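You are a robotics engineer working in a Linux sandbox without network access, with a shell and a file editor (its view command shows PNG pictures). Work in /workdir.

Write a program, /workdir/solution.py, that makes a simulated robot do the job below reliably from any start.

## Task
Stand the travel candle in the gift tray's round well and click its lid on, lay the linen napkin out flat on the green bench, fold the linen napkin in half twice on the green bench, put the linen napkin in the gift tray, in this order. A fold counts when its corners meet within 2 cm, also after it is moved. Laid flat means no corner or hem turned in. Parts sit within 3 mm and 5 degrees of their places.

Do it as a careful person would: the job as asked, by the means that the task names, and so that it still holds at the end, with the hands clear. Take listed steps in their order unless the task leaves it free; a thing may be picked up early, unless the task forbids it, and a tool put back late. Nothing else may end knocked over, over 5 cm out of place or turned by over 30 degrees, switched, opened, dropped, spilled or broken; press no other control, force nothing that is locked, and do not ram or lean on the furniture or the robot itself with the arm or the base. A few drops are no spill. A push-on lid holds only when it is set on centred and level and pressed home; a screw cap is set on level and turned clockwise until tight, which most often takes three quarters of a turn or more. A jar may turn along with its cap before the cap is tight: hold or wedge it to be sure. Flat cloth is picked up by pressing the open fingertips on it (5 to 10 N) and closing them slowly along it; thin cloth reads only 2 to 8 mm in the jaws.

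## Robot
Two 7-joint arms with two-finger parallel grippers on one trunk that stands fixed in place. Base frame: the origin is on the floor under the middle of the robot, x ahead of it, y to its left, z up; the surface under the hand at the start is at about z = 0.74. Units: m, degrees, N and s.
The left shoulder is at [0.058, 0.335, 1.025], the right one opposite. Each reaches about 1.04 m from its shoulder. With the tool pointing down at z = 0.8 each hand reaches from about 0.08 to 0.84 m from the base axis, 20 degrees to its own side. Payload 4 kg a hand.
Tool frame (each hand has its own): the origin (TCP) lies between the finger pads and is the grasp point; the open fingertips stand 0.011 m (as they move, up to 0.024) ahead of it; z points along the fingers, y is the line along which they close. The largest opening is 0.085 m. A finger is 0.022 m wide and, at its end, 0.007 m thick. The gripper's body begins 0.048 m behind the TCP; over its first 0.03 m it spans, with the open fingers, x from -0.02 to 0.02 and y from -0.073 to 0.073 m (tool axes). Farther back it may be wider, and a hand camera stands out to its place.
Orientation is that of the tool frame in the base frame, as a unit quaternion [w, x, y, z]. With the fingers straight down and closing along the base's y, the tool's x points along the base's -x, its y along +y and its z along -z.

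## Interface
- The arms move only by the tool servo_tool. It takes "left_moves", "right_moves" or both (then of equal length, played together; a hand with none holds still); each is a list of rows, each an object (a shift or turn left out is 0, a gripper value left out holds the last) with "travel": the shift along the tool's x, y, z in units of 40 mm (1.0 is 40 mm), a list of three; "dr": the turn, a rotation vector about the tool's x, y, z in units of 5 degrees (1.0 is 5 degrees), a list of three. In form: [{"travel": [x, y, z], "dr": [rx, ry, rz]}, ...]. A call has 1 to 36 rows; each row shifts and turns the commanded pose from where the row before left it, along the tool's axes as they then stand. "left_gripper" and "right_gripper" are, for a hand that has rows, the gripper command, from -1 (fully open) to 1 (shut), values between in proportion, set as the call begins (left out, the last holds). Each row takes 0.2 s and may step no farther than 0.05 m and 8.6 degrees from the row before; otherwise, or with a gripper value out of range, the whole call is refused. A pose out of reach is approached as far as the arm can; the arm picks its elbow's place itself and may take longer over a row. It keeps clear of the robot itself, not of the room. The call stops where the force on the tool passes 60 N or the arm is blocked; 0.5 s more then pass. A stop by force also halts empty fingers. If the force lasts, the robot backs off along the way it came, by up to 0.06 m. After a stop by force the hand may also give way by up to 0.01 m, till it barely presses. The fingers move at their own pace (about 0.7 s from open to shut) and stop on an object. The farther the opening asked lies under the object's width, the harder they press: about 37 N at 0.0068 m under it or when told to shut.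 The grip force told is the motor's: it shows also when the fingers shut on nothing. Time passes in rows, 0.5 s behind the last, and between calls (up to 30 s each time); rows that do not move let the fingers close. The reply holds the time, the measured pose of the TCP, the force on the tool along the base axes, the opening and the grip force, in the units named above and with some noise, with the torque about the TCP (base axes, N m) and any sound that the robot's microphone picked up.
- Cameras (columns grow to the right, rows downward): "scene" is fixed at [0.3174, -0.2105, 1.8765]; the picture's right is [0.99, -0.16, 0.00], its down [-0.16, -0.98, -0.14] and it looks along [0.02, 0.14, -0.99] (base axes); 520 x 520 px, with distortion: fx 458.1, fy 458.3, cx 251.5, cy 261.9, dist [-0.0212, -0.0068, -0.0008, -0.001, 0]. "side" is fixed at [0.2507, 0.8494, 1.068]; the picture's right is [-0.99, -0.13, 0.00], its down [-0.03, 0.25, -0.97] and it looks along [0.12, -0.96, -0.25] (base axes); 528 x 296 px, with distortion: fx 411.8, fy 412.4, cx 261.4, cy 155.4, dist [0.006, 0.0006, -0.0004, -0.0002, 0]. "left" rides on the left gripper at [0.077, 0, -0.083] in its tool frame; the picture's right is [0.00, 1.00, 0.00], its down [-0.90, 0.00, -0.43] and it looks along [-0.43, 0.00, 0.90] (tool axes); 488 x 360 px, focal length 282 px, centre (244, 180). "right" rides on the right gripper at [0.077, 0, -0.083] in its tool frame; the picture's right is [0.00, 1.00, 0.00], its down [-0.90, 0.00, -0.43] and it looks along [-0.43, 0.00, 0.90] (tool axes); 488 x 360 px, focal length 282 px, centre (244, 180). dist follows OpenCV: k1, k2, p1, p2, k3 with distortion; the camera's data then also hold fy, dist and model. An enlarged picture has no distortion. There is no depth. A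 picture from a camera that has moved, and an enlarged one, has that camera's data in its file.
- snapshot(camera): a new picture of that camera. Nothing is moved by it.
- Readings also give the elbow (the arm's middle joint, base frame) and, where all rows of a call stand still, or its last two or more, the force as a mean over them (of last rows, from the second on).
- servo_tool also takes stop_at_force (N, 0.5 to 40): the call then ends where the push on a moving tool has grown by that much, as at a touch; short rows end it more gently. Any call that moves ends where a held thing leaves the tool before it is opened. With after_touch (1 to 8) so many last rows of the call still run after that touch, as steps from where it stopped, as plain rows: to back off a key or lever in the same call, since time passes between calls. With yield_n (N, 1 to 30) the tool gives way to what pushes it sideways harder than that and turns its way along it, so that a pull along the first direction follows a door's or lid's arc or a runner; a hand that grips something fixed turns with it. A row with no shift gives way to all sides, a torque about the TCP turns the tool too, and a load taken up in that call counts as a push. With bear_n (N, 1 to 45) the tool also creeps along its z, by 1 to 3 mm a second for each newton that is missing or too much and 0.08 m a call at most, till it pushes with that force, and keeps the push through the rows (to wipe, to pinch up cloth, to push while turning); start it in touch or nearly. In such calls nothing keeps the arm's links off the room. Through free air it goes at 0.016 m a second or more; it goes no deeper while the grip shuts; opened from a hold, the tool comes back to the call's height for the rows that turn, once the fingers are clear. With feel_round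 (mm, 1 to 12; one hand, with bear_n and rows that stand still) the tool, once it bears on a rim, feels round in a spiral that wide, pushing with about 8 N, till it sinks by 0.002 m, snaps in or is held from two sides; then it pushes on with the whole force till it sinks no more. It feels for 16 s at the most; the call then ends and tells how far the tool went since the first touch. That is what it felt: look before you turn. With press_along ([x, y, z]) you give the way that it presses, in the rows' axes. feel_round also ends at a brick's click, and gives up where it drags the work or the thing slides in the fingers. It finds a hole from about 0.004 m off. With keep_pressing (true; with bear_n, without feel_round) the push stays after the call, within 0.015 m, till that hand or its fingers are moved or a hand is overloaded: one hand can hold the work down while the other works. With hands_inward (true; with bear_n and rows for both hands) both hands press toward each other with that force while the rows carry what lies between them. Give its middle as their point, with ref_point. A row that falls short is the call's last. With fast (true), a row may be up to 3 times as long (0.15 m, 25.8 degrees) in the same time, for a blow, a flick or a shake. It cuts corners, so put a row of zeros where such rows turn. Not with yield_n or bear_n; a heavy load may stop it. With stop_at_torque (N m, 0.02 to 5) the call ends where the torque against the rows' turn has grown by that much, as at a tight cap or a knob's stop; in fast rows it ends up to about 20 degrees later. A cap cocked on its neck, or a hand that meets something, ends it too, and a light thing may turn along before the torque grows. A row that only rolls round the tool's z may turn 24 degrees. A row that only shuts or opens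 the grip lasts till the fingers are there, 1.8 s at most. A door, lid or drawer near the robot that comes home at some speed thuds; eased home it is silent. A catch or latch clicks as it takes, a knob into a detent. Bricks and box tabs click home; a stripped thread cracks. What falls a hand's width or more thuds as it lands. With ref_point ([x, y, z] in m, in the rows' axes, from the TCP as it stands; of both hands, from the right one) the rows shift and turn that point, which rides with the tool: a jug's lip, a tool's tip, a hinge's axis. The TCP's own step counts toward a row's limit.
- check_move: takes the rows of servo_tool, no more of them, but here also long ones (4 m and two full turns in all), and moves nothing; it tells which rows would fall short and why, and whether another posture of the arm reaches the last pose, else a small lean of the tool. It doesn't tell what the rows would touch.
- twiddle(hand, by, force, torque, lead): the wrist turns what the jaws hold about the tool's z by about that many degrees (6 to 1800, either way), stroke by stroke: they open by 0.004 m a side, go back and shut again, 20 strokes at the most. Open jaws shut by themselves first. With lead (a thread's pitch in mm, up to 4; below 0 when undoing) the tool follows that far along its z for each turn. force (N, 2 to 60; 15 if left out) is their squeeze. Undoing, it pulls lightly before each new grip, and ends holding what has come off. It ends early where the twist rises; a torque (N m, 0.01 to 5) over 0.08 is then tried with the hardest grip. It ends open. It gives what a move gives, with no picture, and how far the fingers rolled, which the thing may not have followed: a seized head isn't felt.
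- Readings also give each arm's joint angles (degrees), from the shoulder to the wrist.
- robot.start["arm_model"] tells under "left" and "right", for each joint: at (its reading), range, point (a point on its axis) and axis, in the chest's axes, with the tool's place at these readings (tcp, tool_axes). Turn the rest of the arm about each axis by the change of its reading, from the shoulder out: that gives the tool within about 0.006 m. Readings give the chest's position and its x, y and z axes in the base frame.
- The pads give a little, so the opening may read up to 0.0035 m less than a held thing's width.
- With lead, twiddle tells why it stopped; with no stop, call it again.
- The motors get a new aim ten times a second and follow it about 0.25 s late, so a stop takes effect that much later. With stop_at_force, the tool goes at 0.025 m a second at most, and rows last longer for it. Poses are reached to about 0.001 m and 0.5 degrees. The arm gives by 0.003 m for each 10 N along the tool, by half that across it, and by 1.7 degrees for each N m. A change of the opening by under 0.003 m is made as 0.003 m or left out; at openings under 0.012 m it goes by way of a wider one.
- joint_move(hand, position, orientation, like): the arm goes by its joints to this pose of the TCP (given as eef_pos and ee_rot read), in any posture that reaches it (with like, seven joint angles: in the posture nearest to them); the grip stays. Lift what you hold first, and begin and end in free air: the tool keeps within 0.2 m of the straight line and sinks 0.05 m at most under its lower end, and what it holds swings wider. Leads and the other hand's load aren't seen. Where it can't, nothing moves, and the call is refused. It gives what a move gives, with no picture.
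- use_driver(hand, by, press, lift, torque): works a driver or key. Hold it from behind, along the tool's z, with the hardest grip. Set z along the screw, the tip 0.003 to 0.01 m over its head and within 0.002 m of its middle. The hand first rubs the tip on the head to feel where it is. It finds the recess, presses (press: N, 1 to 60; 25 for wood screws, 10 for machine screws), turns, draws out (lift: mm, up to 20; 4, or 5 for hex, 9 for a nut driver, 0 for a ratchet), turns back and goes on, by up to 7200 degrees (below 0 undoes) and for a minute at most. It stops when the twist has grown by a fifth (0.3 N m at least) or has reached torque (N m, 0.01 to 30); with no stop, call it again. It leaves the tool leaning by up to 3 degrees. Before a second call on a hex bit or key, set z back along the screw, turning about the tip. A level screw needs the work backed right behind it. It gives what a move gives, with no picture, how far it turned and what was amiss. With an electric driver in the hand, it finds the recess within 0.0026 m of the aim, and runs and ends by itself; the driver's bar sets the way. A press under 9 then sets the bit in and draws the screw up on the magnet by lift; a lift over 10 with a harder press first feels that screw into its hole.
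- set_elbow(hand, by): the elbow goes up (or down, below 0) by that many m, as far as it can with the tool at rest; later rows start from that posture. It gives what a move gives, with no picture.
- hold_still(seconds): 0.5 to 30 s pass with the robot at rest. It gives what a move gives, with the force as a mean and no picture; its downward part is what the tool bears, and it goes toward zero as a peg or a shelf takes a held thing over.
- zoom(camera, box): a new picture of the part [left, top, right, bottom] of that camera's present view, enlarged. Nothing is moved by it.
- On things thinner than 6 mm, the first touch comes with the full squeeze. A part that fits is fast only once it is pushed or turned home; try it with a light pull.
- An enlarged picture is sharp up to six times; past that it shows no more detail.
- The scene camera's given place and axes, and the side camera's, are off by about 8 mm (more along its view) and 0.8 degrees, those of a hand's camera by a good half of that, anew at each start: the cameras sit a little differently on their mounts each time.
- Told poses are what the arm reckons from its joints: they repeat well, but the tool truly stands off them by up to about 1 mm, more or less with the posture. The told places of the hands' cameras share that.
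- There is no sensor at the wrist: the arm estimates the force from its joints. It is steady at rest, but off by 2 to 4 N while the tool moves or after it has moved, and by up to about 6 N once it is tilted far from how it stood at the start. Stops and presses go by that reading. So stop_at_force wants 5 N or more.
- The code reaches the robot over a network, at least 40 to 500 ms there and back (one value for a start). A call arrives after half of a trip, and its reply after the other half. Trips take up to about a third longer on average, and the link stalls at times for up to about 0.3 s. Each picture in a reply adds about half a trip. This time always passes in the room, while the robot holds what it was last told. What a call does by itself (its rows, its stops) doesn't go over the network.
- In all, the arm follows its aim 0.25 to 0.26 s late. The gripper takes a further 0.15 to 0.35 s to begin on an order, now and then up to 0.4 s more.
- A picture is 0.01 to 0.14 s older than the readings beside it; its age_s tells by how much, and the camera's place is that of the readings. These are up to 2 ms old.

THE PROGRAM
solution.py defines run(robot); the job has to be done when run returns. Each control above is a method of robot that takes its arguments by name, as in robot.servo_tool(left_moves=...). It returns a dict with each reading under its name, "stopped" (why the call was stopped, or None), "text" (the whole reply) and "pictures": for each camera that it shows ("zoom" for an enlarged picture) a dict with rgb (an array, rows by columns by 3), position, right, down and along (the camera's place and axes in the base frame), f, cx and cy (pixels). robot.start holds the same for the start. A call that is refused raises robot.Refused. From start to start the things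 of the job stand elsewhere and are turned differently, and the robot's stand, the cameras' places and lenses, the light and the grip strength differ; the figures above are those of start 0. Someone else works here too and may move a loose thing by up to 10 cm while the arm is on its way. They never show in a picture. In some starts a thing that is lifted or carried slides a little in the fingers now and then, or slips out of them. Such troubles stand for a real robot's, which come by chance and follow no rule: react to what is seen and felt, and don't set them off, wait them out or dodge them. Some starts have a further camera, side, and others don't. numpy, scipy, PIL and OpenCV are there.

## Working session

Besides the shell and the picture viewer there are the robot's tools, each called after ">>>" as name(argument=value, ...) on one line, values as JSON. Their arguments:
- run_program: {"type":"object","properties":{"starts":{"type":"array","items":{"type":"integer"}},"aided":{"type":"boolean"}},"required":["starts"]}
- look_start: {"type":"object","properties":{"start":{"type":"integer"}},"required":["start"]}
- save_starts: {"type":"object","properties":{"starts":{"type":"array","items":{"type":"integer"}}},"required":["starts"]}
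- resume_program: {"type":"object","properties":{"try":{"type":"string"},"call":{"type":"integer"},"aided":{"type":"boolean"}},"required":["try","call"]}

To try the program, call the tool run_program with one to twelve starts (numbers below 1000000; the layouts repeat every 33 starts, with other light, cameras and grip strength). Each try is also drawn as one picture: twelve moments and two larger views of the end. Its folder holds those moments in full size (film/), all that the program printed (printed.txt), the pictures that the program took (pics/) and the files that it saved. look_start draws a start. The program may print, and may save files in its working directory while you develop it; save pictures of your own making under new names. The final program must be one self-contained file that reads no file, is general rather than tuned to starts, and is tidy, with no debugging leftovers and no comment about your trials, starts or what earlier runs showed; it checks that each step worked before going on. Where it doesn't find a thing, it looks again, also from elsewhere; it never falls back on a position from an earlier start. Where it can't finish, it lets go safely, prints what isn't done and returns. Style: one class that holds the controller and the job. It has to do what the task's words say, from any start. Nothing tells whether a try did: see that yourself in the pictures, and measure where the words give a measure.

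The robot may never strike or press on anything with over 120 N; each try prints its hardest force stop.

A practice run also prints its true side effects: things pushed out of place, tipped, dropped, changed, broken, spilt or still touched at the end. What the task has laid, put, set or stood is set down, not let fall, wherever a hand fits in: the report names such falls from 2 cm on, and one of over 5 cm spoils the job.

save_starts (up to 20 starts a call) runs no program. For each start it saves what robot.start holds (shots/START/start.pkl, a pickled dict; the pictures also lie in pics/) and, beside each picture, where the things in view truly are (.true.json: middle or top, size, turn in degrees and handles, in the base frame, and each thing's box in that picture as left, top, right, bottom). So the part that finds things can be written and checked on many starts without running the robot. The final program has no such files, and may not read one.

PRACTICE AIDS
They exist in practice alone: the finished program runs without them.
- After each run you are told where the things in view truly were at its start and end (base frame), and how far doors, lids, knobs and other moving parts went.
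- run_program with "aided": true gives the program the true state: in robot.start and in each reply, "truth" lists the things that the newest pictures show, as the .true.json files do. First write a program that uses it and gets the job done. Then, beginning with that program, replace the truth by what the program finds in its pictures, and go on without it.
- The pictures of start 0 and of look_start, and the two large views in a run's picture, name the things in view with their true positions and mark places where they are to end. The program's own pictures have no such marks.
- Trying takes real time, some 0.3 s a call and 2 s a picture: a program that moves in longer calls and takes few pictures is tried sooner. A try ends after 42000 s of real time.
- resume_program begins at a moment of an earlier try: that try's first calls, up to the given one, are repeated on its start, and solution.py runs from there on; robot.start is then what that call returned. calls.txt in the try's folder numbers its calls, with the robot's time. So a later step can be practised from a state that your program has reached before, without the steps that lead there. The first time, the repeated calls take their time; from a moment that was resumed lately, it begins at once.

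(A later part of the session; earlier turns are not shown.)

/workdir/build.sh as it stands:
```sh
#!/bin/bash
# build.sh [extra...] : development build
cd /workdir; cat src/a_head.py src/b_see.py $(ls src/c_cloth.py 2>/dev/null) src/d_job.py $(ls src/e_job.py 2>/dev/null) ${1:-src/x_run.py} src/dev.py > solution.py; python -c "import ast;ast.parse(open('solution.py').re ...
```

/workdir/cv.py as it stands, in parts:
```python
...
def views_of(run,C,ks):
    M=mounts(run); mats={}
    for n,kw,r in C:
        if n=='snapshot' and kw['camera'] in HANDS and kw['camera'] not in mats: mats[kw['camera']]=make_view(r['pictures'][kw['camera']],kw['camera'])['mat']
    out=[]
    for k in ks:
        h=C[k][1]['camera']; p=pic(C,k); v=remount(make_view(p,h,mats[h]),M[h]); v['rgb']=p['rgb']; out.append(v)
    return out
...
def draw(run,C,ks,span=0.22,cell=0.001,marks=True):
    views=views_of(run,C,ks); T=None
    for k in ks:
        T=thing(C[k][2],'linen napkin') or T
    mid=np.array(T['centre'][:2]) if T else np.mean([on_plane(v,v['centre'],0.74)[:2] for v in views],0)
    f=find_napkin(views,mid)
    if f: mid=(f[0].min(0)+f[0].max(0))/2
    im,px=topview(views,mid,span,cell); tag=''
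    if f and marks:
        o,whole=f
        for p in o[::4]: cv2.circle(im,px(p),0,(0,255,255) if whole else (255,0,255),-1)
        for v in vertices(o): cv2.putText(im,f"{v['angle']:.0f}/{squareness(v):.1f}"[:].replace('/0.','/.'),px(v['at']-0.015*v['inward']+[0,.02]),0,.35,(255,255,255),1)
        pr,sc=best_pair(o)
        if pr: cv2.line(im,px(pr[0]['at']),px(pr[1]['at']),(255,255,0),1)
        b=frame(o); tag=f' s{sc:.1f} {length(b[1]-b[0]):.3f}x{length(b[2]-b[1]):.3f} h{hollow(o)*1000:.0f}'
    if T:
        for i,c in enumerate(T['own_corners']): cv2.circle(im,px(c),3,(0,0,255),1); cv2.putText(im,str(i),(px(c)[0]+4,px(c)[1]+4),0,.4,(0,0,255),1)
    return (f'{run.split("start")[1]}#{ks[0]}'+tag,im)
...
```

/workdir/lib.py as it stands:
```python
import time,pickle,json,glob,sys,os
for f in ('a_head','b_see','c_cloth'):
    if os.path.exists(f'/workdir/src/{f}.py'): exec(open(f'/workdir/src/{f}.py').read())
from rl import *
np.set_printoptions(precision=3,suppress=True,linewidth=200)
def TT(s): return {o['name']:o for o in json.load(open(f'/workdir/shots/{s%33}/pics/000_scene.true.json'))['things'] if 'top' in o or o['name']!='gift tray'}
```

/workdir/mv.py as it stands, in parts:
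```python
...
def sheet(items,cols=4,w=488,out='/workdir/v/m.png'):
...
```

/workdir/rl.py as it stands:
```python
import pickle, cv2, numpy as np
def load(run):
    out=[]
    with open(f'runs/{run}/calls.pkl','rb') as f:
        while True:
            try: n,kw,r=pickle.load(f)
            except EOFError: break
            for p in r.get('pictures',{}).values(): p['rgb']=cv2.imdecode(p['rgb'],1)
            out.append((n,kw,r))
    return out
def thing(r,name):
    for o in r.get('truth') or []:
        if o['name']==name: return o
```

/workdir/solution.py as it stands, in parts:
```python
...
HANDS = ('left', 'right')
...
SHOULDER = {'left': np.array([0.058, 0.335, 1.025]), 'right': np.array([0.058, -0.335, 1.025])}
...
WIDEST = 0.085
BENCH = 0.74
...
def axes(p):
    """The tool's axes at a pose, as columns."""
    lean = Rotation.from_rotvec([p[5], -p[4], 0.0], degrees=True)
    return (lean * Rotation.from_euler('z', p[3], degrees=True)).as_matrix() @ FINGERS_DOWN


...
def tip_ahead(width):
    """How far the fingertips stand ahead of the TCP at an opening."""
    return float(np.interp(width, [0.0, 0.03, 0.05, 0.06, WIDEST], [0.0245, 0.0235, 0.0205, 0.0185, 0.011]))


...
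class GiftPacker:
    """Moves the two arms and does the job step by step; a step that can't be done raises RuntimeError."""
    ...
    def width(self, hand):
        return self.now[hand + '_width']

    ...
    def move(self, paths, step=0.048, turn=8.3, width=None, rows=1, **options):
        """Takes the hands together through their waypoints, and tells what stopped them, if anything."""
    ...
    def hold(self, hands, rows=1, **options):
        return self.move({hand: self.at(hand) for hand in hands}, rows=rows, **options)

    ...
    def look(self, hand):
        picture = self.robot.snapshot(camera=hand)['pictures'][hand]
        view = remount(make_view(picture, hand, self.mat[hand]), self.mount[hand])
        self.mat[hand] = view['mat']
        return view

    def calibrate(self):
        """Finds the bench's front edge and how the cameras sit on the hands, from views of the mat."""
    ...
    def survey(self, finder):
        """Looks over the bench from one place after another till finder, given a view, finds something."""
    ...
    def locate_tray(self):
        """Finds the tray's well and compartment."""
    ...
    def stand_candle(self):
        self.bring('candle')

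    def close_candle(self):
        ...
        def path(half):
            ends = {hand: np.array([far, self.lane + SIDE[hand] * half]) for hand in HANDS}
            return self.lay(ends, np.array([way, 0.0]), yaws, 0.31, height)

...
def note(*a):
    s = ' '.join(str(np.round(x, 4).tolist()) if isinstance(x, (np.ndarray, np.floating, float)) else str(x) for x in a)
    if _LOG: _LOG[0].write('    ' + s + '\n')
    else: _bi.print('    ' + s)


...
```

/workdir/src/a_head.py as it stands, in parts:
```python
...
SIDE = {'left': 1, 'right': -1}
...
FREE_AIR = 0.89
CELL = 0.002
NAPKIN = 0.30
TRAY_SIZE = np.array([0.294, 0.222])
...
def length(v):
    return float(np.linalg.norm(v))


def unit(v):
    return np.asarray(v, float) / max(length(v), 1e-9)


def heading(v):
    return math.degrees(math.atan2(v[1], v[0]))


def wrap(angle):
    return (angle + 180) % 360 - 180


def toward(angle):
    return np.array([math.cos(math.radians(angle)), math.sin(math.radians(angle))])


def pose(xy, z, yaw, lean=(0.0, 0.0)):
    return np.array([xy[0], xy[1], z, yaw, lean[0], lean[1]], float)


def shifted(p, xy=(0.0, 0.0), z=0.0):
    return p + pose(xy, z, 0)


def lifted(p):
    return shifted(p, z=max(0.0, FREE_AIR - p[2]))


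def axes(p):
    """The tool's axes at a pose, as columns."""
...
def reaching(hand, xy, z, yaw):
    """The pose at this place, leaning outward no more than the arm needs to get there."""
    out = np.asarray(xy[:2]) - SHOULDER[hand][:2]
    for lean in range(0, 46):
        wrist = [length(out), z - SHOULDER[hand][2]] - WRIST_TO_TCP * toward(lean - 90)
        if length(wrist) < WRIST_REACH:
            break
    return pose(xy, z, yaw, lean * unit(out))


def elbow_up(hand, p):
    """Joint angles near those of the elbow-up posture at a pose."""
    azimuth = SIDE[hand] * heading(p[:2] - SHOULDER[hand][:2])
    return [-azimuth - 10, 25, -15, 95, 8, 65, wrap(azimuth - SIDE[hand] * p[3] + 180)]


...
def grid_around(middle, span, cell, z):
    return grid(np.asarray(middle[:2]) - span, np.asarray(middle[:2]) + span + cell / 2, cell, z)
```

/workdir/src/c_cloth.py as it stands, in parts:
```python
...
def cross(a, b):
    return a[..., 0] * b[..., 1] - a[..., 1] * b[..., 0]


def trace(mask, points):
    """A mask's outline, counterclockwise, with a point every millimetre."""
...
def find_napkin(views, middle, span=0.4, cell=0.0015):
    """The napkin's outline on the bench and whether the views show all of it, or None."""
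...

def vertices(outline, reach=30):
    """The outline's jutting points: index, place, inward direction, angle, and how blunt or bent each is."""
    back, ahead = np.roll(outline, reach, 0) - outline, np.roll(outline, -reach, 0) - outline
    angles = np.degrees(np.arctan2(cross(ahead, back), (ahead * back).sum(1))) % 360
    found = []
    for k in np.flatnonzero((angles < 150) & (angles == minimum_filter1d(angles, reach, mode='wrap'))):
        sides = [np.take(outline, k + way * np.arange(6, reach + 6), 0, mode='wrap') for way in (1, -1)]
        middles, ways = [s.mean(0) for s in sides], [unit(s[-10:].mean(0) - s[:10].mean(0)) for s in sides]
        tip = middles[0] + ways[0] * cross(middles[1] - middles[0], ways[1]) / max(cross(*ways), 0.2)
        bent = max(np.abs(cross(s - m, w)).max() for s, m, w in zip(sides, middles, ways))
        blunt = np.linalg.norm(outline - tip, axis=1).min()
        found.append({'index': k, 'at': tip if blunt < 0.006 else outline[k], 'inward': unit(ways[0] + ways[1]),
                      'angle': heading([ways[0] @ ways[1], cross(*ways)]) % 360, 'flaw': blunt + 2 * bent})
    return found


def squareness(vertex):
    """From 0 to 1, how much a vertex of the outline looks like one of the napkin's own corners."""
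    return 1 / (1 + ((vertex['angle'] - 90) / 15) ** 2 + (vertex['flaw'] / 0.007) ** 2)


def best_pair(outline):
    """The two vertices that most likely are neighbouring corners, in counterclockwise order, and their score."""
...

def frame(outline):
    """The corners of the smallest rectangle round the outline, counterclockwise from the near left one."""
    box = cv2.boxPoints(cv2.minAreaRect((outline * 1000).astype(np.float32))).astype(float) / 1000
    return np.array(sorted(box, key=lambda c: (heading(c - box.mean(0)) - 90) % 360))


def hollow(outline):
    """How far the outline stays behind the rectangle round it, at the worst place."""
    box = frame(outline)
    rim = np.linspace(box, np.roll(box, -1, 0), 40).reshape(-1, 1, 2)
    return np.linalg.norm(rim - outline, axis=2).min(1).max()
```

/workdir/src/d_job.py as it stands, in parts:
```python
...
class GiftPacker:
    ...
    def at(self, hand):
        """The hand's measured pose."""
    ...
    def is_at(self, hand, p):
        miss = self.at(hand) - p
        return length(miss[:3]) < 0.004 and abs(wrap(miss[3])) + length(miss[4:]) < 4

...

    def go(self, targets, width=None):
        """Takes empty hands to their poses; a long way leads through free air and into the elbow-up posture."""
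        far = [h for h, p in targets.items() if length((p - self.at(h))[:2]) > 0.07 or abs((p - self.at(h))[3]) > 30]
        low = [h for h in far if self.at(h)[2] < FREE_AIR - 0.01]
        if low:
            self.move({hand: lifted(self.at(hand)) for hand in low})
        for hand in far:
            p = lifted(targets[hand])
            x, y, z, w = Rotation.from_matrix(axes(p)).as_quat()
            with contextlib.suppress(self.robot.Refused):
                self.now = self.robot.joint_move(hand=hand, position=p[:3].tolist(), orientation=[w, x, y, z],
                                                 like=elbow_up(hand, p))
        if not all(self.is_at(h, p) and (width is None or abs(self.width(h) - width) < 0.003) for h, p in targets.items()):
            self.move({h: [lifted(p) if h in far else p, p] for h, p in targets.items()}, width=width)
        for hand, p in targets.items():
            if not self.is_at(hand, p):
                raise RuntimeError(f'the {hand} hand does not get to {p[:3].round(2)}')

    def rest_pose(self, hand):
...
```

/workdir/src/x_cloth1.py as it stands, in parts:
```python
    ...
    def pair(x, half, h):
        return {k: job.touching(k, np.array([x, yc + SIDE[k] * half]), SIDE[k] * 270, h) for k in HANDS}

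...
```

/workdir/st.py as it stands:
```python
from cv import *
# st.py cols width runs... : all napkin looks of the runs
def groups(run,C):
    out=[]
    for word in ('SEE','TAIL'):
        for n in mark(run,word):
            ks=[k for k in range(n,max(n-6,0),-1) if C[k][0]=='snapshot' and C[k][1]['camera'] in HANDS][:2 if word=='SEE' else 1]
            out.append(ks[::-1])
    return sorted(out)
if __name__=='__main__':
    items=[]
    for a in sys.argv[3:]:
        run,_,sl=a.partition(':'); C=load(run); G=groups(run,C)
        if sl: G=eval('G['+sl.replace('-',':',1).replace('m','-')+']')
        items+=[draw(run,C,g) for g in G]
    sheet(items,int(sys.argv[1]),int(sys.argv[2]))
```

```bash
cd /workdir && python - <<'E'
s=open('src/a_head.py').read()
s=s.replace("NAPKIN = 0.30","NAPKIN = 0.32").replace("for lean in range(0, 46):","for lean in range(0, 71):")
s=s.replace('''def lifted(p):
    return shifted(p, z=max(0.0, FREE_AIR - p[2]))


''','')
s=s.replace('''def elbow_up(hand, p):
    """Joint angles near those of the elbow-up posture at a pose."""''','''def lifted(hand, p):
    return p if p[2] >= FREE_AIR else reaching(hand, p, FREE_AIR, p[3])


def elbow_up(hand, p):
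    """Joint angles near those of the posture with the elbow up and a little out."""''')
s=s.replace("return [-azimuth - 10, 25, -15, 95, 8, 65, wrap(azimuth - SIDE[hand] * p[3] + 180)]","return [-azimuth - 20, 35, -30, 85, 20, 65, wrap(azimuth - SIDE[hand] * p[3] + 180)]")
open('src/a_head.py','w').write(s)
s=open('src/d_job.py').read()
s=s.replace("lifted(self.at(hand))","lifted(hand, self.at(hand))").replace("lifted(targets[hand])","lifted(hand, targets[hand])").replace("lifted(p) if h in far","lifted(h, p) if h in far")
s=s.replace('''    def go(self, targets, width=None):
        """Takes empty hands to their poses; a long way leads through free air and into the elbow-up posture."""''','''    def try_go(self, targets, width=None):
        """Takes empty hands to their poses, a long way through free air; tells whether they got there."""''')
s=s.replace('''        for hand, p in targets.items():
            if not self.is_at(hand, p):
                raise RuntimeError(f'the {hand} hand does not get to {p[:3].round(2)}')
''','''        return all(self.is_at(hand, p) for hand, p in targets.items())

    def go(self, targets, width=None):
        if not (self.try_go(targets, width) or self.try_go(targets, width)):
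            raise RuntimeError(f'the {" or ".join(targets)} hand does not get where it should')
''')
open('src/d_job.py','w').write(s)
s=open('src/c_cloth.py').read()
a=s.index('def vertices('); b=s.index('def frame(')
s=s[:a]+'''def inner_angles(outline, reach):
    back, ahead = np.roll(outline, reach, 0) - outline, np.roll(outline, -reach, 0) - outline
    return np.degrees(np.arctan2(cross(ahead, back), (ahead * back).sum(1))) % 360


def vertex(outline, k, reach=30):
    """The outline at its point k: the place, the way inward, and how much it looks like a corner of the napkin."""
    sides = [np.take(outline, k + way * np.arange(6, reach + 6), 0, mode='wrap') for way in (1, -1)]
    middles, ways = [s.mean(0) for s in sides], [unit(s[-10:].mean(0) - s[:10].mean(0)) for s in sides]
    tip = middles[0] + ways[0] * cross(middles[1] - middles[0], ways[1]) / max(cross(*ways), 0.2)
    bent = max(np.abs(cross(s - m, w)).max() for s, m, w in zip(sides, middles, ways))
    blunt = np.linalg.norm(outline - tip, axis=1).min()
    angle = heading([ways[0] @ ways[1], cross(*ways)]) % 360
    return {'index': k, 'at': tip if blunt < 0.006 else outline[k], 'inward': toward(heading(ways[0]) + angle / 2),
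            'angle': angle,
            'square': 1 / (1 + ((angle - 90) / (15 if angle > 90 else 30)) ** 2 + ((blunt + 2 * bent) / 0.007) ** 2)}


def vertices(outline):
    angles = inner_angles(outline, 30)
    return [vertex(outline, k) for k in np.flatnonzero((angles < 150) & (angles == minimum_filter1d(angles, 30, mode='wrap')))]


def ranked_pairs(outline):
    """Pairs of points that likely lie on one hem, at best at its corners: (score, first, next), the best first."""
    jutting, notches = vertices(outline), np.clip(inner_angles(outline, 20) - 190, 0, None)
    plain = [dict(vertex(outline, k), square=0.0) for k in range(0, len(outline), 20)]
    pairs = []
    for a, b in itertools.chain(itertools.permutations(jutting, 2), itertools.product(jutting, plain),
                                itertools.product(plain, jutting)):
        between = (a['index'] + np.arange((b['index'] - a['index']) % len(outline))) % len(outline)
        span, way = length(b['at'] - a['at']), unit(b['at'] - a['at'])
        if span < 0.14 or len(between) > 1300 * NAPKIN:
            continue
        straight = 1 / (1 + (np.abs(cross(outline[between] - a['at'], way)).max() / 0.02) ** 2)
        fitting = 1 / (1 + ((span - NAPKIN) / 0.02) ** 2)
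        run = len(between) / 1000
        score = (1.4 * max(a['square'], b['square']) + 0.7 * min(a['square'], b['square']) + straight * (0.3 + fitting)
                 + 3 * min(run, NAPKIN) - 8 * max(run - NAPKIN - 0.02, 0) - notches[between].sum() / 2500)
        pairs.append((score, a, b))
    return sorted(pairs, key=lambda pair: -pair[0])


def inside(outline, points):
    """How far each point lies inside the outline."""
    polygon = (outline[::3] * 1000).astype(np.float32)
    return np.array([cv2.pointPolygonTest(polygon, tuple(p * 1000), True) for p in points]) / 1000


def pinch_spot(outline, point, closing, opening):
    """The place nearest to a point at which both fingertips stand on the cloth."""
    spots = grid_around(point, 0.05, CELL, 0)[..., :2].reshape(-1, 2)
    margin = np.minimum(*(inside(outline, spots + s * (opening / 2 + 0.0035) * closing) for s in (1, -1)))
    return spots[np.argmin(np.linalg.norm(spots - point, axis=1) + 5 * np.clip(0.007 - margin, 0, None))]


'''+s[b:]
open('src/c_cloth.py','w').write(s)
s=open('cv.py').read()
s=s.replace("{squareness(v):.1f}","{v['square']:.1f}").replace("pr,sc=best_pair(o)","sc,*pr=(ranked_pairs(o) or [(0,)])[0]")
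open('cv.py','w').write(s)
E
python st.py 8 230 008_start{0,2,4,6,10,12,13,16,22,24,28,30}:1-2 008_start2:3-4 008_start2:5-6 008_start2:8- 008_start0:4-7 008_start4:3-4 008_start4:5-8  008_start24:m4-m3
```

```text
(no output)
```

View /workdir/v/m.png

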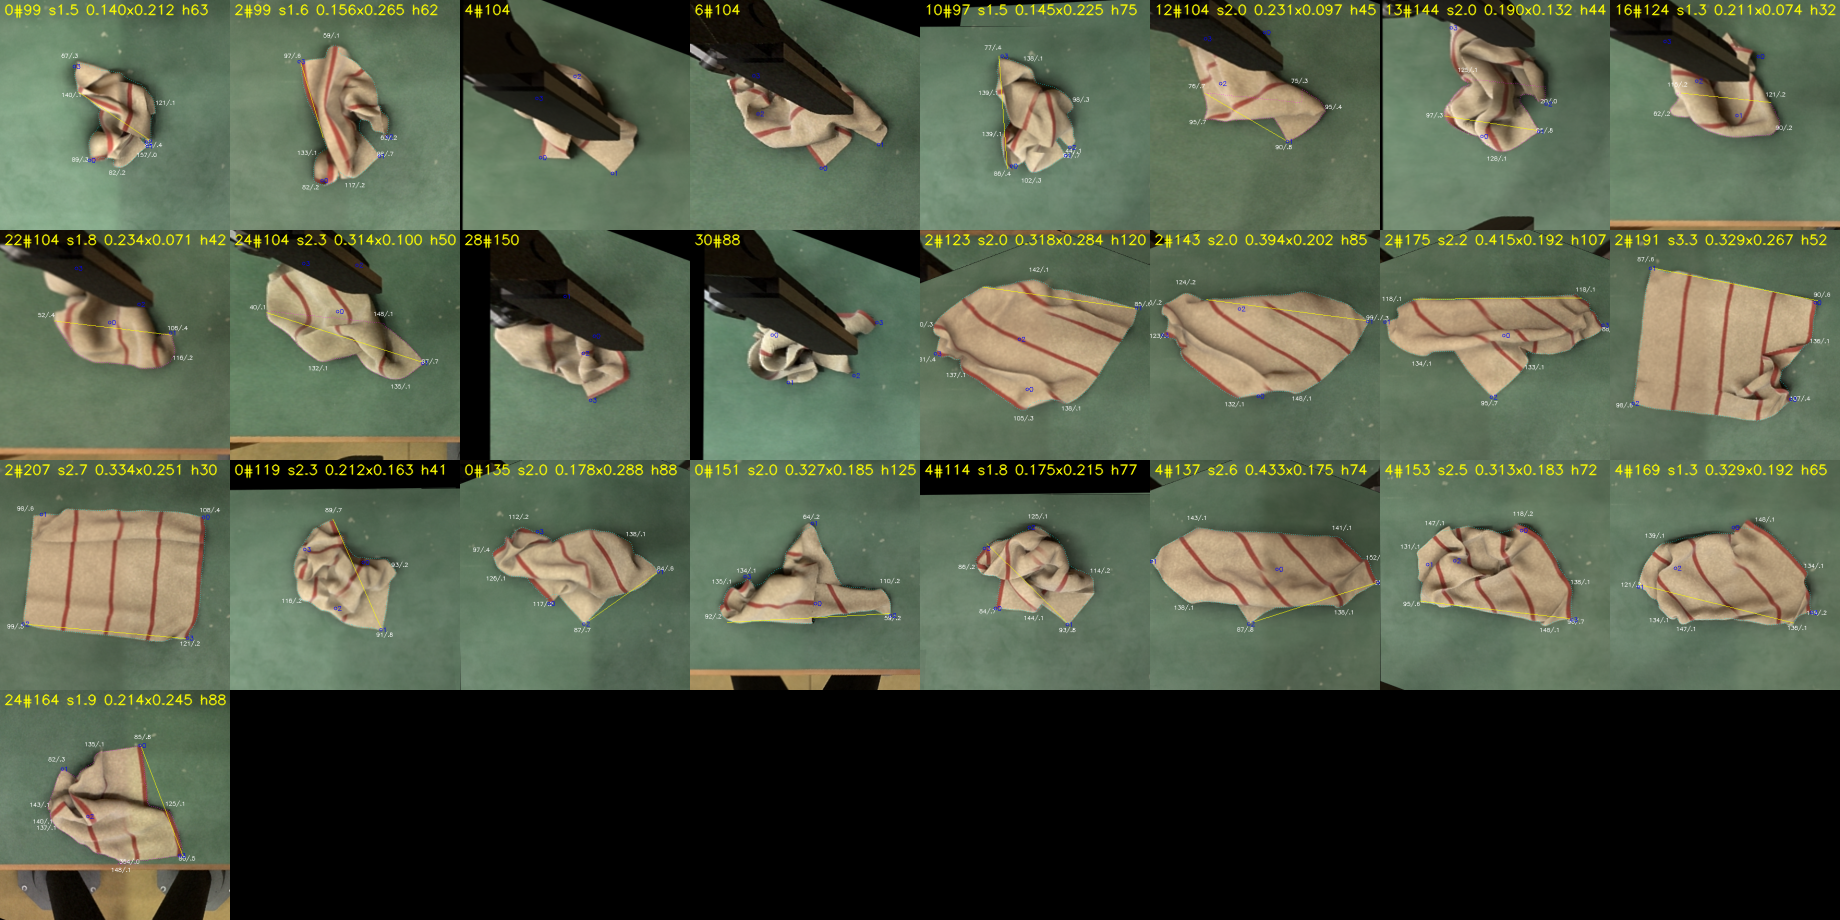

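```bash
cd /workdir && cat > heaps.py <<'E'
from st import *
items=[]
for s in (0,2,4,6,10,12,13,16,22,24,28,30):
    run=f'008_start{s}'; C=load(run); G=groups(run,C); first=min(k for k,(n,kw,r) in enumerate(C) if k>G[0][0] and 'bear_n' in kw)
    items.append(draw(run,C,[g for g in G if g[0]<first][-1],0.15,0.001))
for s,k in ((34,103),(38,86),(39,90),(47,88),(49,109),(52,86),(55,90),(59,98),(61,110),(56,86)):
    run=f'007_start{s}'; items.append(draw(run,load(run),[k,k+2,k+4],0.15))
sheet(items,6,300)
E
python heaps.py
```

```text
(no output)
```

View /workdir/v/m.png

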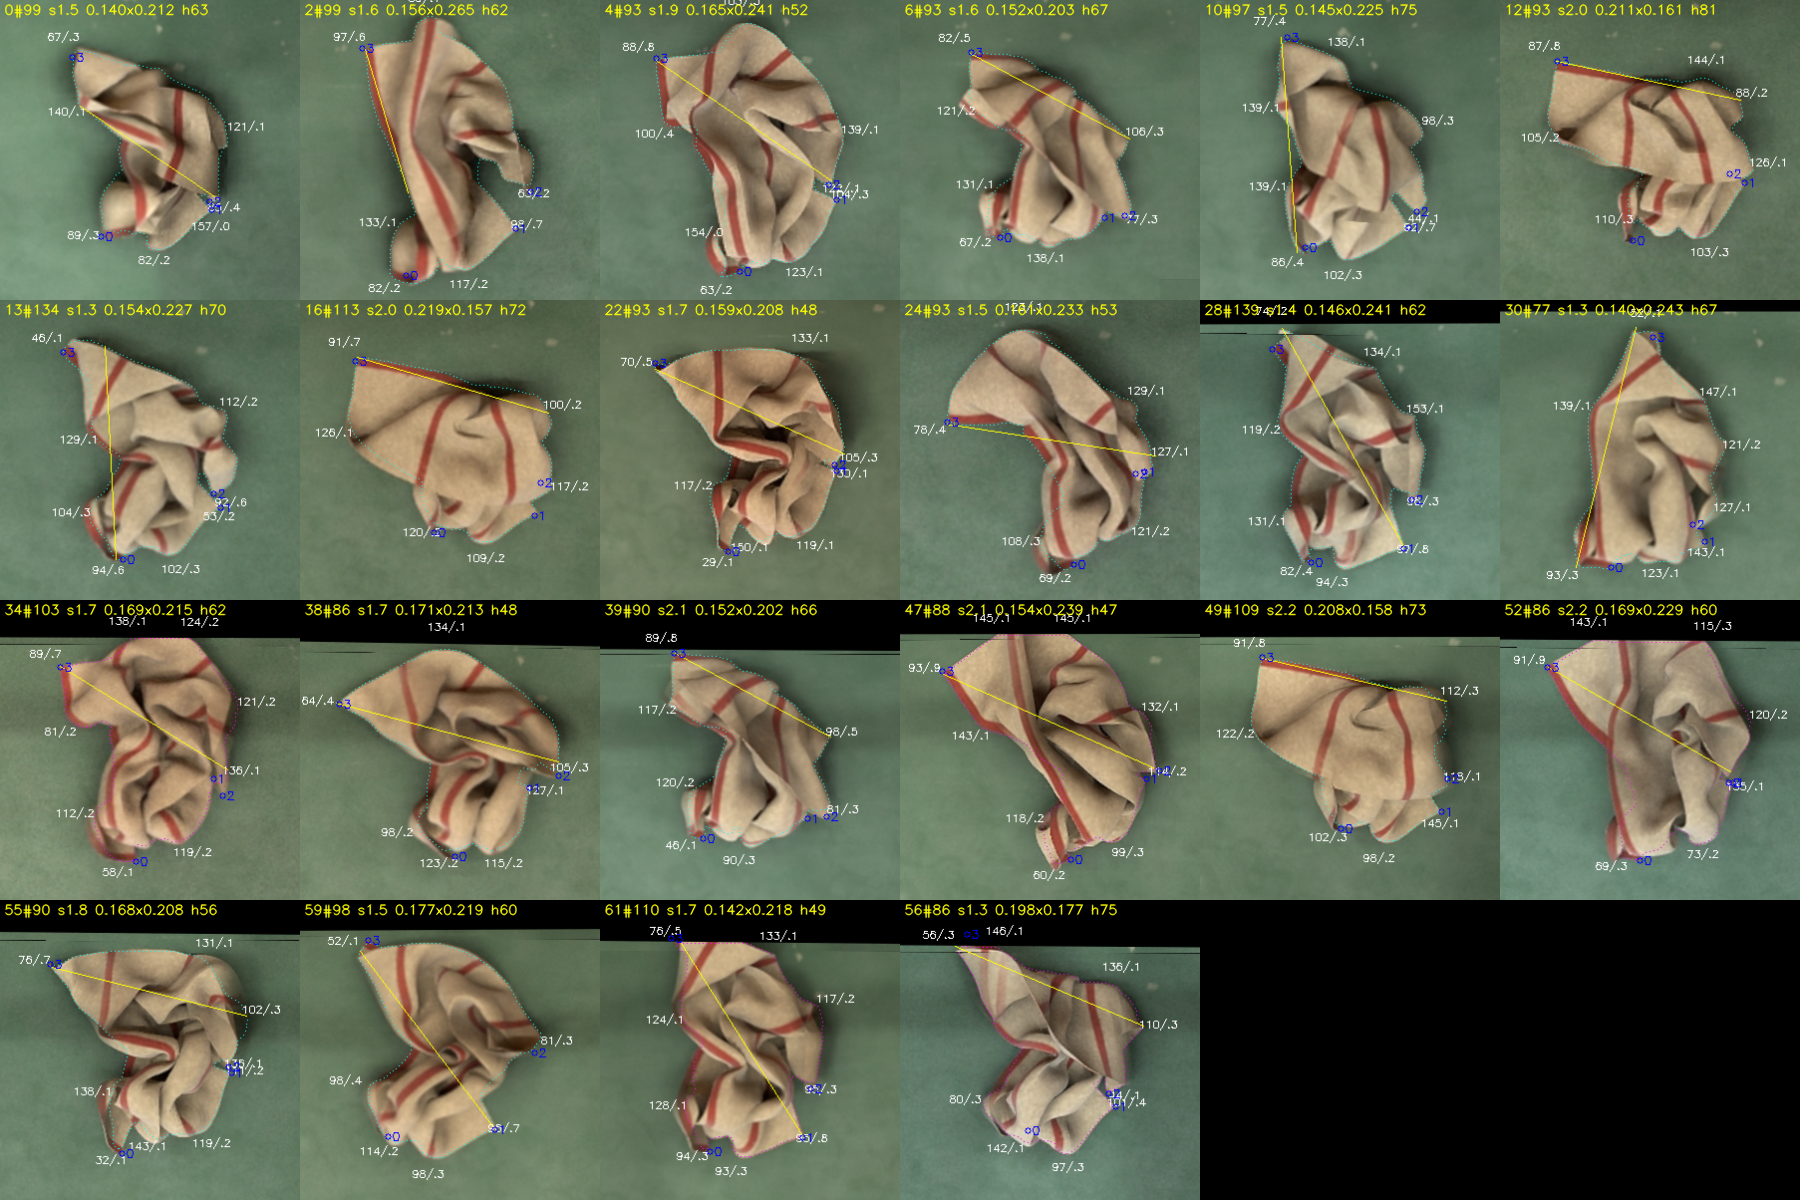

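```bash
cd /workdir && python - <<'E'
s=open('src/c_cloth.py').read()
s=s.replace("run = len(between) / 1000\n","run, limit = len(between) / 1000, min(0.21 + 0.2 * straight, NAPKIN + 0.015)\n")
s=s.replace("+ 3 * min(run, NAPKIN) - 8 * max(run - NAPKIN - 0.02, 0)","+ 3 * min(run, limit) - 6 * max(run - limit, 0)")
open('src/c_cloth.py','w').write(s)
E
cat > src/e_job.py <<'E'

    # ------------------------------------------------------------------------------ napkin

    def touching(self, hand, xy, yaw, height=0.0, opening=0.0):
        """The pose that puts the fingertips at this height over a point of the bench."""
        p = reaching(hand, xy, BENCH + height + 0.024, yaw)
        tool = axes(p)
        tips = tool[:, 2] * tip_ahead(opening)
        return pose(xy - tips[:2], BENCH + height - tips[2] + np.abs(tool[2, :2]) @ [0.011, opening / 2], yaw, p[4:])

    def tips(self, hand):
        """The point of the bench under the fingertips."""
        p = self.at(hand)
        return (p[:3] + axes(p)[:, 2] * tip_ahead(self.width(hand)))[:2]

    def overhead(self, hand, xy):
        p = reaching(hand, xy - [0.03, 0], BENCH + 0.33, SIDE[hand] * 180)
        return p if length(p[4:]) > 10 else pose(p, p[2], p[3], (10, 0))

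    def park(self, hand):
        self.go({hand: pose((0.4, SIDE[hand] * 0.38), 1.0, SIDE[hand] * 200)})

    def see_napkin(self, middle):
        """The napkin's outline, seen from two sides."""
        for _ in range(5):
            both = {h: reaching(h, middle + [0, SIDE[h] * 0.15], 1.06, SIDE[h] * 265) for h in HANDS}
            if length(middle - SHOULDER['right'][:2]) < 0.78 and middle[1] < 0.22 and self.try_go(both, WIDEST):
                views = [self.look(hand) for hand in HANDS]
            else:
                views = []
                self.park('right')
                for aside in (0.1, -0.1):
                    self.go({'left': self.overhead('left', middle + [0, aside])}, WIDEST)
                    views.append(self.look('left'))
            note('SEE')
            found = find_napkin(views, middle) or self.survey(lambda view: find_napkin([view], view['at'], 0.6, CELL))
            if found is None:
                break
            aimed, middle = middle, frame(found[0]).mean(0)
            if length(middle - aimed) < (0.15 if found[1] else 0.03):
                return found[0]
        raise RuntimeError('the napkin is not found')

    def grip(self, hand, outline, point, closing, opening, turn=0.0, other=None):
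        """Place and yaw for a pinch near a point of the outline, with room for a later turn and the other hand."""
        out = point - SHOULDER[hand][:2]
        if length(out) > 0.735:
            closing = toward(heading(out) + 90)

        def cost(yaw):
            crowded = other is not None and length(point + 0.1 * toward(yaw + 180) - other) < 0.17
            return abs(SIDE[hand] * (yaw + turn / 2) - 190) + 200 * crowded + 999 * (not 30 < SIDE[hand] * yaw < 295)

        return pinch_spot(outline, point, closing, opening), min(heading(closing) + 90 + 180 * np.arange(-3, 3), key=cost)

    def pinch(self, grips, opening):
        """Pinches up the cloth at each hand's (place, yaw), and tells whether every hand has it."""
        if not self.try_go({h: self.touching(h, xy, yaw, 0.006, opening) for h, (xy, yaw) in grips.items()}, opening):
            note('BLOCKED')
            return False
        self.hold(grips, 5, bear_n=8)
        self.hold(grips, 2, bear_n=8, width=0)
        return all(self.width(h) > 0.0005 for h in grips)

    def release(self, hands, opening, press=False):
        if press:
            self.hold(hands, 4, bear_n=6)
            self.hold(hands, 2, bear_n=6, width=opening)
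        else:
            self.hold(hands, width=opening)
        self.move({hand: lifted(hand, self.at(hand)) for hand in hands})

    def spread(self, way, end, turn):
        """Lifts what the two hands hold, stretches it between them and lays it down along the base's x."""
        yaws = {h: SIDE[h] * np.clip(SIDE[h] * (self.at(h)[3] + turn), 50, 290) for h in HANDS}

        def through(half, *steps):
            return {h: [self.touching(h, np.array([x, self.lane + SIDE[h] * half]), yaws[h], z) for x, z in steps]
                    for h in HANDS}

        half, start = max(length(self.tips('left') - self.tips('right')) / 2 - 0.01, 0.09), end - 0.39 * way
        aloft = (min(start, self.near + 0.2), 0.33)
        self.move({h: [self.touching(h, self.tips(h), self.at(h)[3], 0.14), *p] for h, p in through(half, aloft).items()})
        self.move(through(0.215, aloft), 0.003, stop_at_force=5)
        half = length(self.tips('left') - self.tips('right')) / 2 - 0.003
        note('half', half)
        self.robot.snapshot(camera='scene')
        if way < 0:
            self.move(through(half, (start, 0.34)), 0.035)
        self.move(through(half, *np.linspace((start, 0.33), (end - 0.03 * way, 0.025), 6), (end, 0.004)), 0.03)
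E
cat > src/x_cloth3.py <<'E'


def run(robot):
    job = GiftPacker(robot)
    job.calibrate()
    note('mount', job.mount, 'front', job.front)
    job.locate_tray()
    job.stand_candle()
    job.close_candle()
    robot.parts = False
    seed = int(robot.start['left_eef_pos'][0] * 1e4 + robot.start['right_eef_pos'][1] * 1e4)
    press, narrow = seed % 2 == 0, (0.028, 0.036)[seed // 2 % 2]
    note('VARIANT press', press, 'opening', narrow)
    x0 = job.near = max(job.front + 0.035, 0.36)
    yc = job.lane = max(job.well[1] + 0.111 + 0.22, 0.0)
    centre = np.array([x0 + 0.16, yc])

    def truth():
        robot.snapshot(camera='scene')

    def strain(ends):
        return sum(max(length(v['at'] - SHOULDER[h][:2]) - 0.6, 0) ** 2 + 0.02 * max(-SIDE[h] * v['at'][1], 0) for h, v in zip(HANDS, ends))

    def pinch_pair(outline, ends, opening, turn):
        grips = {h: job.grip(h, outline, v['at'], v['inward'], opening, turn, w['at']) for h, v, w in zip(HANDS, ends, ends[::-1])}
        return job.pinch(grips, opening), grips

    middle, misses = np.array([job.front + 0.3, yc + 0.3]), 0
    for attempt in range(9):
        outline = job.see_napkin(middle)
        box = frame(outline)
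        middle = box.mean(0)
        sides = np.linalg.norm(box - np.roll(box, 1, 0), axis=1)
        if hollow(outline) < 0.016 and sides.min() > 0.305:
            break
        if attempt == 8 or job.now['time_s'] > 480:
            return
        score, a, b = ranked_pairs(outline)[0]
        note('STATE', score, sides[:2], hollow(outline))
        ends = min((a, b), (b, a), key=strain)
        final = score > 2.6
        opening = (narrow if final else 0.04) + 0.012 * min(misses, 2)
        far = [length(v['at'] - SHOULDER[h][:2]) for h, v in zip(HANDS, ends)]
        if max(far) > 0.84 or misses > 1 and max(far) > 0.72:
            v = ends[1]
            hand = min(HANDS, key=lambda h: length(v['at'] - SHOULDER[h][:2]))
            job.park('left' if hand == 'right' else 'right')
            spot, yaw = job.grip(hand, outline, v['at'], v['inward'], 0.05)
            note('FETCH', far)
            if job.pinch({hand: (spot, yaw)}, 0.05):
                way = unit(np.array([x0 + 0.08, yc - 0.12]) - spot)
                by = way * min(max(far[1] - 0.7, far[0] - 0.72, 0.05) + 0.06, length(np.array([x0 + 0.08, yc - 0.12]) - spot))
                job.move({hand: [job.touching(hand, spot + t * by, yaw, z) for t, z in ((0.2, 0.025), (0.8, 0.025), (1, 0.008))]}, 0.025)
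                middle = middle + 0.6 * by
            job.release([hand], 0.05)
            misses = 0
            continue
        turn = wrap(90 - heading(ends[0]['at'] - ends[1]['at']))
        if not pinch_pair(outline, ends, opening, turn)[0]:
            note('EMPTY pair')
            misses += 1
            job.release(HANDS, opening); continue
        way = -1 if final and ends[0] is a else 1
        note('way', way, 'turn', turn)
        job.spread(way, x0 + 0.16 + 0.135 * way, turn)
        truth()
        job.release(HANDS, opening + 0.004, press and final)
        middle, misses = centre, 0
    note('FLAT', sides)
    opening = narrow
    near, far = box[[0, 1]], box[[3, 2]]
    ahead, left = unit((far - near).sum(0)), unit(near[0] - near[1])
    got, spots = pinch_pair(outline, [{'at': near[i], 'inward': unit(ahead - SIDE[h] * left)} for i, h in enumerate(HANDS)], opening, 0)
    if not got:
        note('EMPTY fold1'); return
    truth()
    inset = (spots['left'][0] - near[0]) @ ahead
    ends = {h: spots[h][0] + (length(far[0] - near[0]) - 2 * inset - 0.35 * opening) * ahead for h in HANDS}
    job.move({h: [job.touching(h, spots[h][0] + t * (ends[h] - spots[h][0]), spots[h][1] + SIDE[h] * (-90 * t if press else 0), z)
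                  for t, z in ((0.1, 0.035), (0.45, 0.12), (0.55, 0.12), (0.9, 0.035), (1, 0.006))] for h in HANDS}, 0.03)
    truth(); job.look('left')
    job.release(HANDS, 0.04)
    outline = job.see_napkin(centre + [0.05, 0])
    box = frame(outline)
    note('FOLD1', np.linalg.norm(box - np.roll(box, 1, 0), axis=1), hollow(outline))
    L, R = box[[0, 3]].mean(0), box[[1, 2]].mean(0)
    if box[0, 1] - box[1, 1] < 0.2: return
    left = unit(L - R)
    job.park('right')
    spot, yaw = job.grip('left', outline, L, left, 0.04)
    end = R + 0.045 * left
    if not job.pinch({'left': (spot, yaw)}, 0.04):
        note('EMPTY fold2'); return
    truth()
    job.move({'left': [job.touching('left', spot + t * (end - spot), yaw, z)
                       for t, z in ((0.1, 0.035), (0.45, 0.12), (0.55, 0.12), (0.9, 0.04), (1, 0.012))]}, 0.03)
    truth(); job.look('left')
    job.release(['left'], 0.04)
    outline = job.see_napkin(centre + [0.05, -0.05])
    box = frame(outline)
    note('FOLD2', np.linalg.norm(box - np.roll(box, 1, 0), axis=1), hollow(outline))
    job.park('left')
    spot, yaw = job.grip('right', outline, box[[1, 2]].mean(0), left, 0.044)
    if not job.pinch({'right': (spot, yaw)}, 0.044):
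        note('EMPTY tray'); return
    end = job.compartment + [0, -0.045]
    job.move({'right': [job.touching('right', spot + [0, 0.03], yaw, 0.1), job.touching('right', spot, yaw, 0.18), job.touching('right', end + [0, 0.13], -180, 0.18)]}, 0.035)
    truth(); job.look('right')
    job.move({'right': [job.touching('right', end + [0, 0.13], -180, 0.14), job.touching('right', end, -180, 0.014)]}, 0.03)
    job.release(['right'], 0.046)
    job.go({'right': job.overhead('right', job.compartment)}, WIDEST); job.look('right')
    note('DONE')
E
./build.sh src/x_cloth3.py; python heaps.py; cat > fake.py <<'E'
# dry run: replays a recorded run's pictures with a perfect robot, to catch coding errors
import sys,pickle,numpy as np
from rl import *
from scipy.spatial.transform import Rotation
src=open('solution.py').read(); G={}; exec(src,G)
class Fake:
    Refused=type('Refused',(Exception,),{})
    def __init__(s,start): s.start=start; s.r=dict(start); s.r['pictures']={}; s.r['stopped']=None; s.r['text']=''
    def _fix(s,h):
        p=np.array(s.r[h+'_eef_pos']); q=s.r[h+'_ee_rot']; R=Rotation.from_quat(q[1:]+q[:1]).as_matrix()
        sd=G['SIDE'][h]; yaw=G['heading'](-R[:2,0]); az=G['heading'](p-G['SHOULDER'][h])
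        s.r[h+'_joint angles']=[0]*6+[G['wrap'](sd*(az-yaw)+180)]
    def servo_tool(s,**k):
        s.r=dict(s.r)
        for h in ('left','right'):
            if h+'_moves' in k:
                p=np.array(s.r[h+'_eef_pos']); q=s.r[h+'_ee_rot']; R=Rotation.from_quat(q[1:]+q[:1])
                rows=k[h+'_moves']; assert len(rows)<=36
                for m in rows[:len(rows)//3+1 if 'stop_at_force' in k else 99]:
                    assert np.linalg.norm(m['travel'])*.04<=.05*(3 if k.get('fast') else 1) and np.linalg.norm(m['dr'])*5<=8.6*(3 if k.get('fast') else 1),m
                    p=p+R.apply(np.array(m['travel'])*.04); R=R*Rotation.from_rotvec(np.array(m['dr'])*5,degrees=True)
                x,y,z,w=R.as_quat(); s.r[h+'_eef_pos']=p.tolist(); s.r[h+'_ee_rot']=[w,x,y,z]; s._fix(h)
                if h+'_gripper' in k: s.r[h+'_width']=max(0.002,(1-k[h+'_gripper'])/2*.085)
        return s.r
    def joint_move(s,hand,position,orientation,like):
        s.r=dict(s.r); s.r[hand+'_eef_pos']=position; s.r[hand+'_ee_rot']=list(orientation); s._fix(hand); return s.r
    def snapshot(s,camera): return s.r
E
cat > /tmp/h.py <<'E'
import sys; sys.path.insert(0,'/workdir')
from cv import *
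from st import groups
from fake import G,Fake,load
J=G['GiftPacker']
def outl(run,i):
    C=load(run); g=groups(run,C)[i]; v=views_of(run,C,g); return find_napkin(v,np.array(thing(C[g[0]][2],'linen napkin')['centre'][:2]))[0]
def rect(c,a,b):
    pts=grid_around(c,.3,.0015,0); return trace((abs(pts[...,0]-c[0])<a/2)&(abs(pts[...,1]-c[1])<b/2),pts)
seq=[outl('008_start28',0),outl('008_start4',0),outl('008_start2',3),outl('008_start2',-2),outl('008_start2',-1),rect((.55,0),.32,.32),rect((.6,0),.16,.32),rect((.6,-.08),.16,.16)]
def cal(s): s.front=0.3; s.well=np.array([.4,-.4]); s.compartment=np.array([.53,-.4])
J.calibrate=cal
for n in ('locate_tray','stand_candle','close_candle'): setattr(J,n,lambda s:None)
J.see_napkin=lambda s,m:seq.pop(0); J.look=lambda s,h:None
G['_run'](Fake(load('008_start2')[0][2]))
E
python /tmp/h.py
```

```text
    mount {'left': array([0., 0., 0., 0., 0., 0.]), 'right': array([0., 0., 0., 0., 0., 0.])} front 0.3
    VARIANT press True opening 0.028
    STATE 1.2793 [0.2415, 0.1463] 0.0622
    FETCH [0.8820433614434673, 0.9125997354684848]
    STATE 1.5482 [0.2406, 0.1654] 0.0524
    way 1 turn 17.1393
    half 0.1346
    STATE 1.9352 [0.2845, 0.3181] 0.1203
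    way 1 turn 7.5297
    half 0.1527
    STATE 3.3639 [0.2675, 0.329] 0.0515
    way 1 turn 11.1899
    half 0.1592
    STATE 2.7103 [0.251, 0.3342] 0.03
    way 1 turn 0.5402
    half 0.1597
    FLAT [0.318, 0.318, 0.318, 0.318]
    FOLD1 [0.159, 0.318, 0.159, 0.318] 0.0011
    FOLD2 [0.159, 0.159, 0.159, 0.159] 0.0011
    DONE
```

View /workdir/v/m.png

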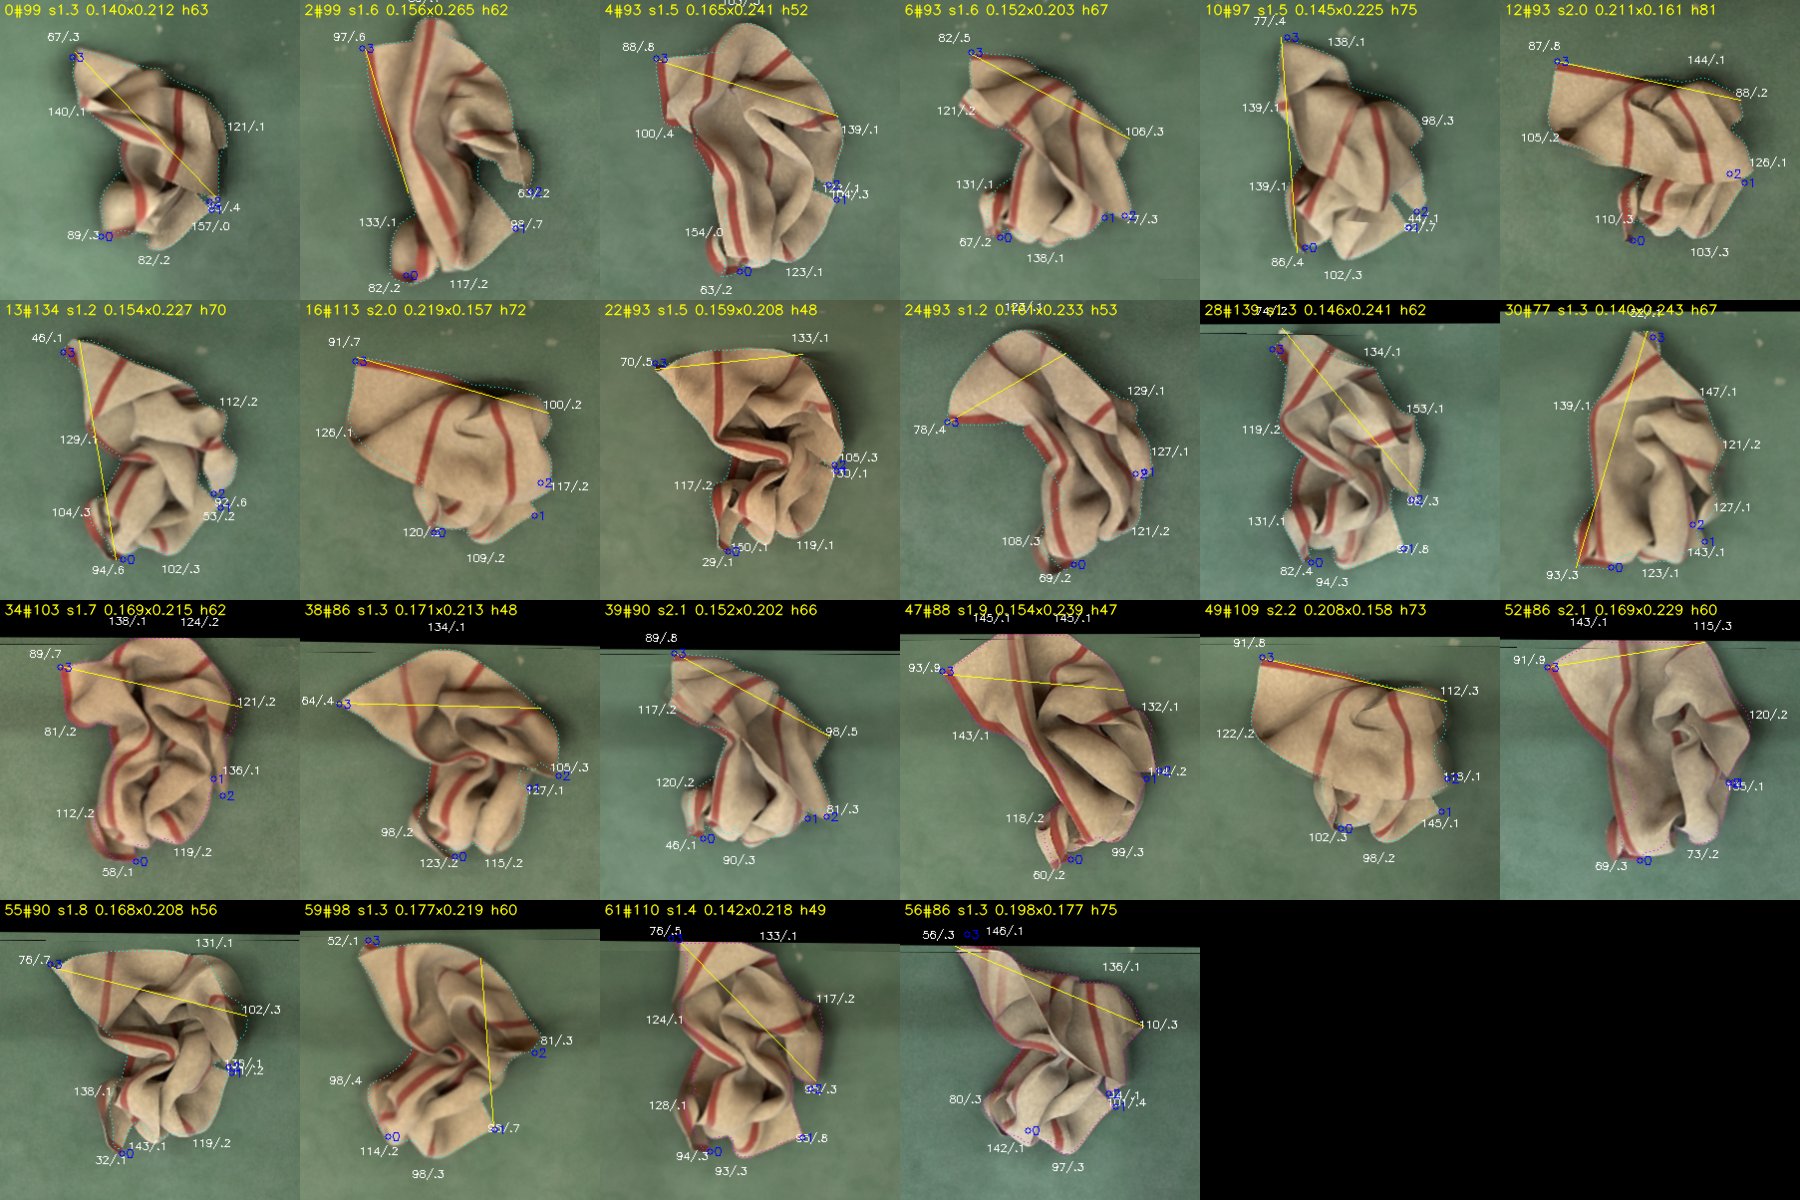

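```bash
cd /workdir && python - <<'E'
s=open('src/x_cloth3.py').read()
s=s.replace("press, narrow = seed % 2 == 0, (0.028, 0.036)[seed // 2 % 2]\n    note('VARIANT press', press, 'opening', narrow)","press, diag, narrow = seed % 2 == 0, seed // 2 % 2 == 0, 0.032\n    note('VARIANT press', press, 'diag', diag)")
s=s.replace('''    def pinch_pair(outline, ends, opening, turn):
        grips = {h: job.grip(h, outline, v['at'], v['inward'], opening, turn, w['at']) for h, v, w in zip(HANDS, ends, ends[::-1])}''','''    def pinch_pair(outline, ends, opening, turn, square=False):
        across = toward(heading(ends[0]['at'] - ends[1]['at']) + 90)
        grips = {h: job.grip(h, outline, v['at'], across if square else v['inward'], opening, turn, w['at']) for h, v, w in zip(HANDS, ends, ends[::-1])}''')
s=s.replace("if not pinch_pair(outline, ends, opening, turn)[0]:","if not pinch_pair(outline, ends, opening, turn, final and not diag)[0]:")
s=s.replace("for i, h in enumerate(HANDS)], opening, 0)","for i, h in enumerate(HANDS)], opening, 0, not diag)")
s=s.replace("SIDE[h] * (-90 * t if press else 0)","SIDE[h] * (75 * t if diag else 0)")
open('src/x_cloth3.py','w').write(s)
E
./build.sh src/x_cloth3.py; python /tmp/h.py | tail -3
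```

```text
    FOLD1 [0.159, 0.318, 0.159, 0.318] 0.0011
    FOLD2 [0.159, 0.159, 0.159, 0.159] 0.0011
    DONE
```

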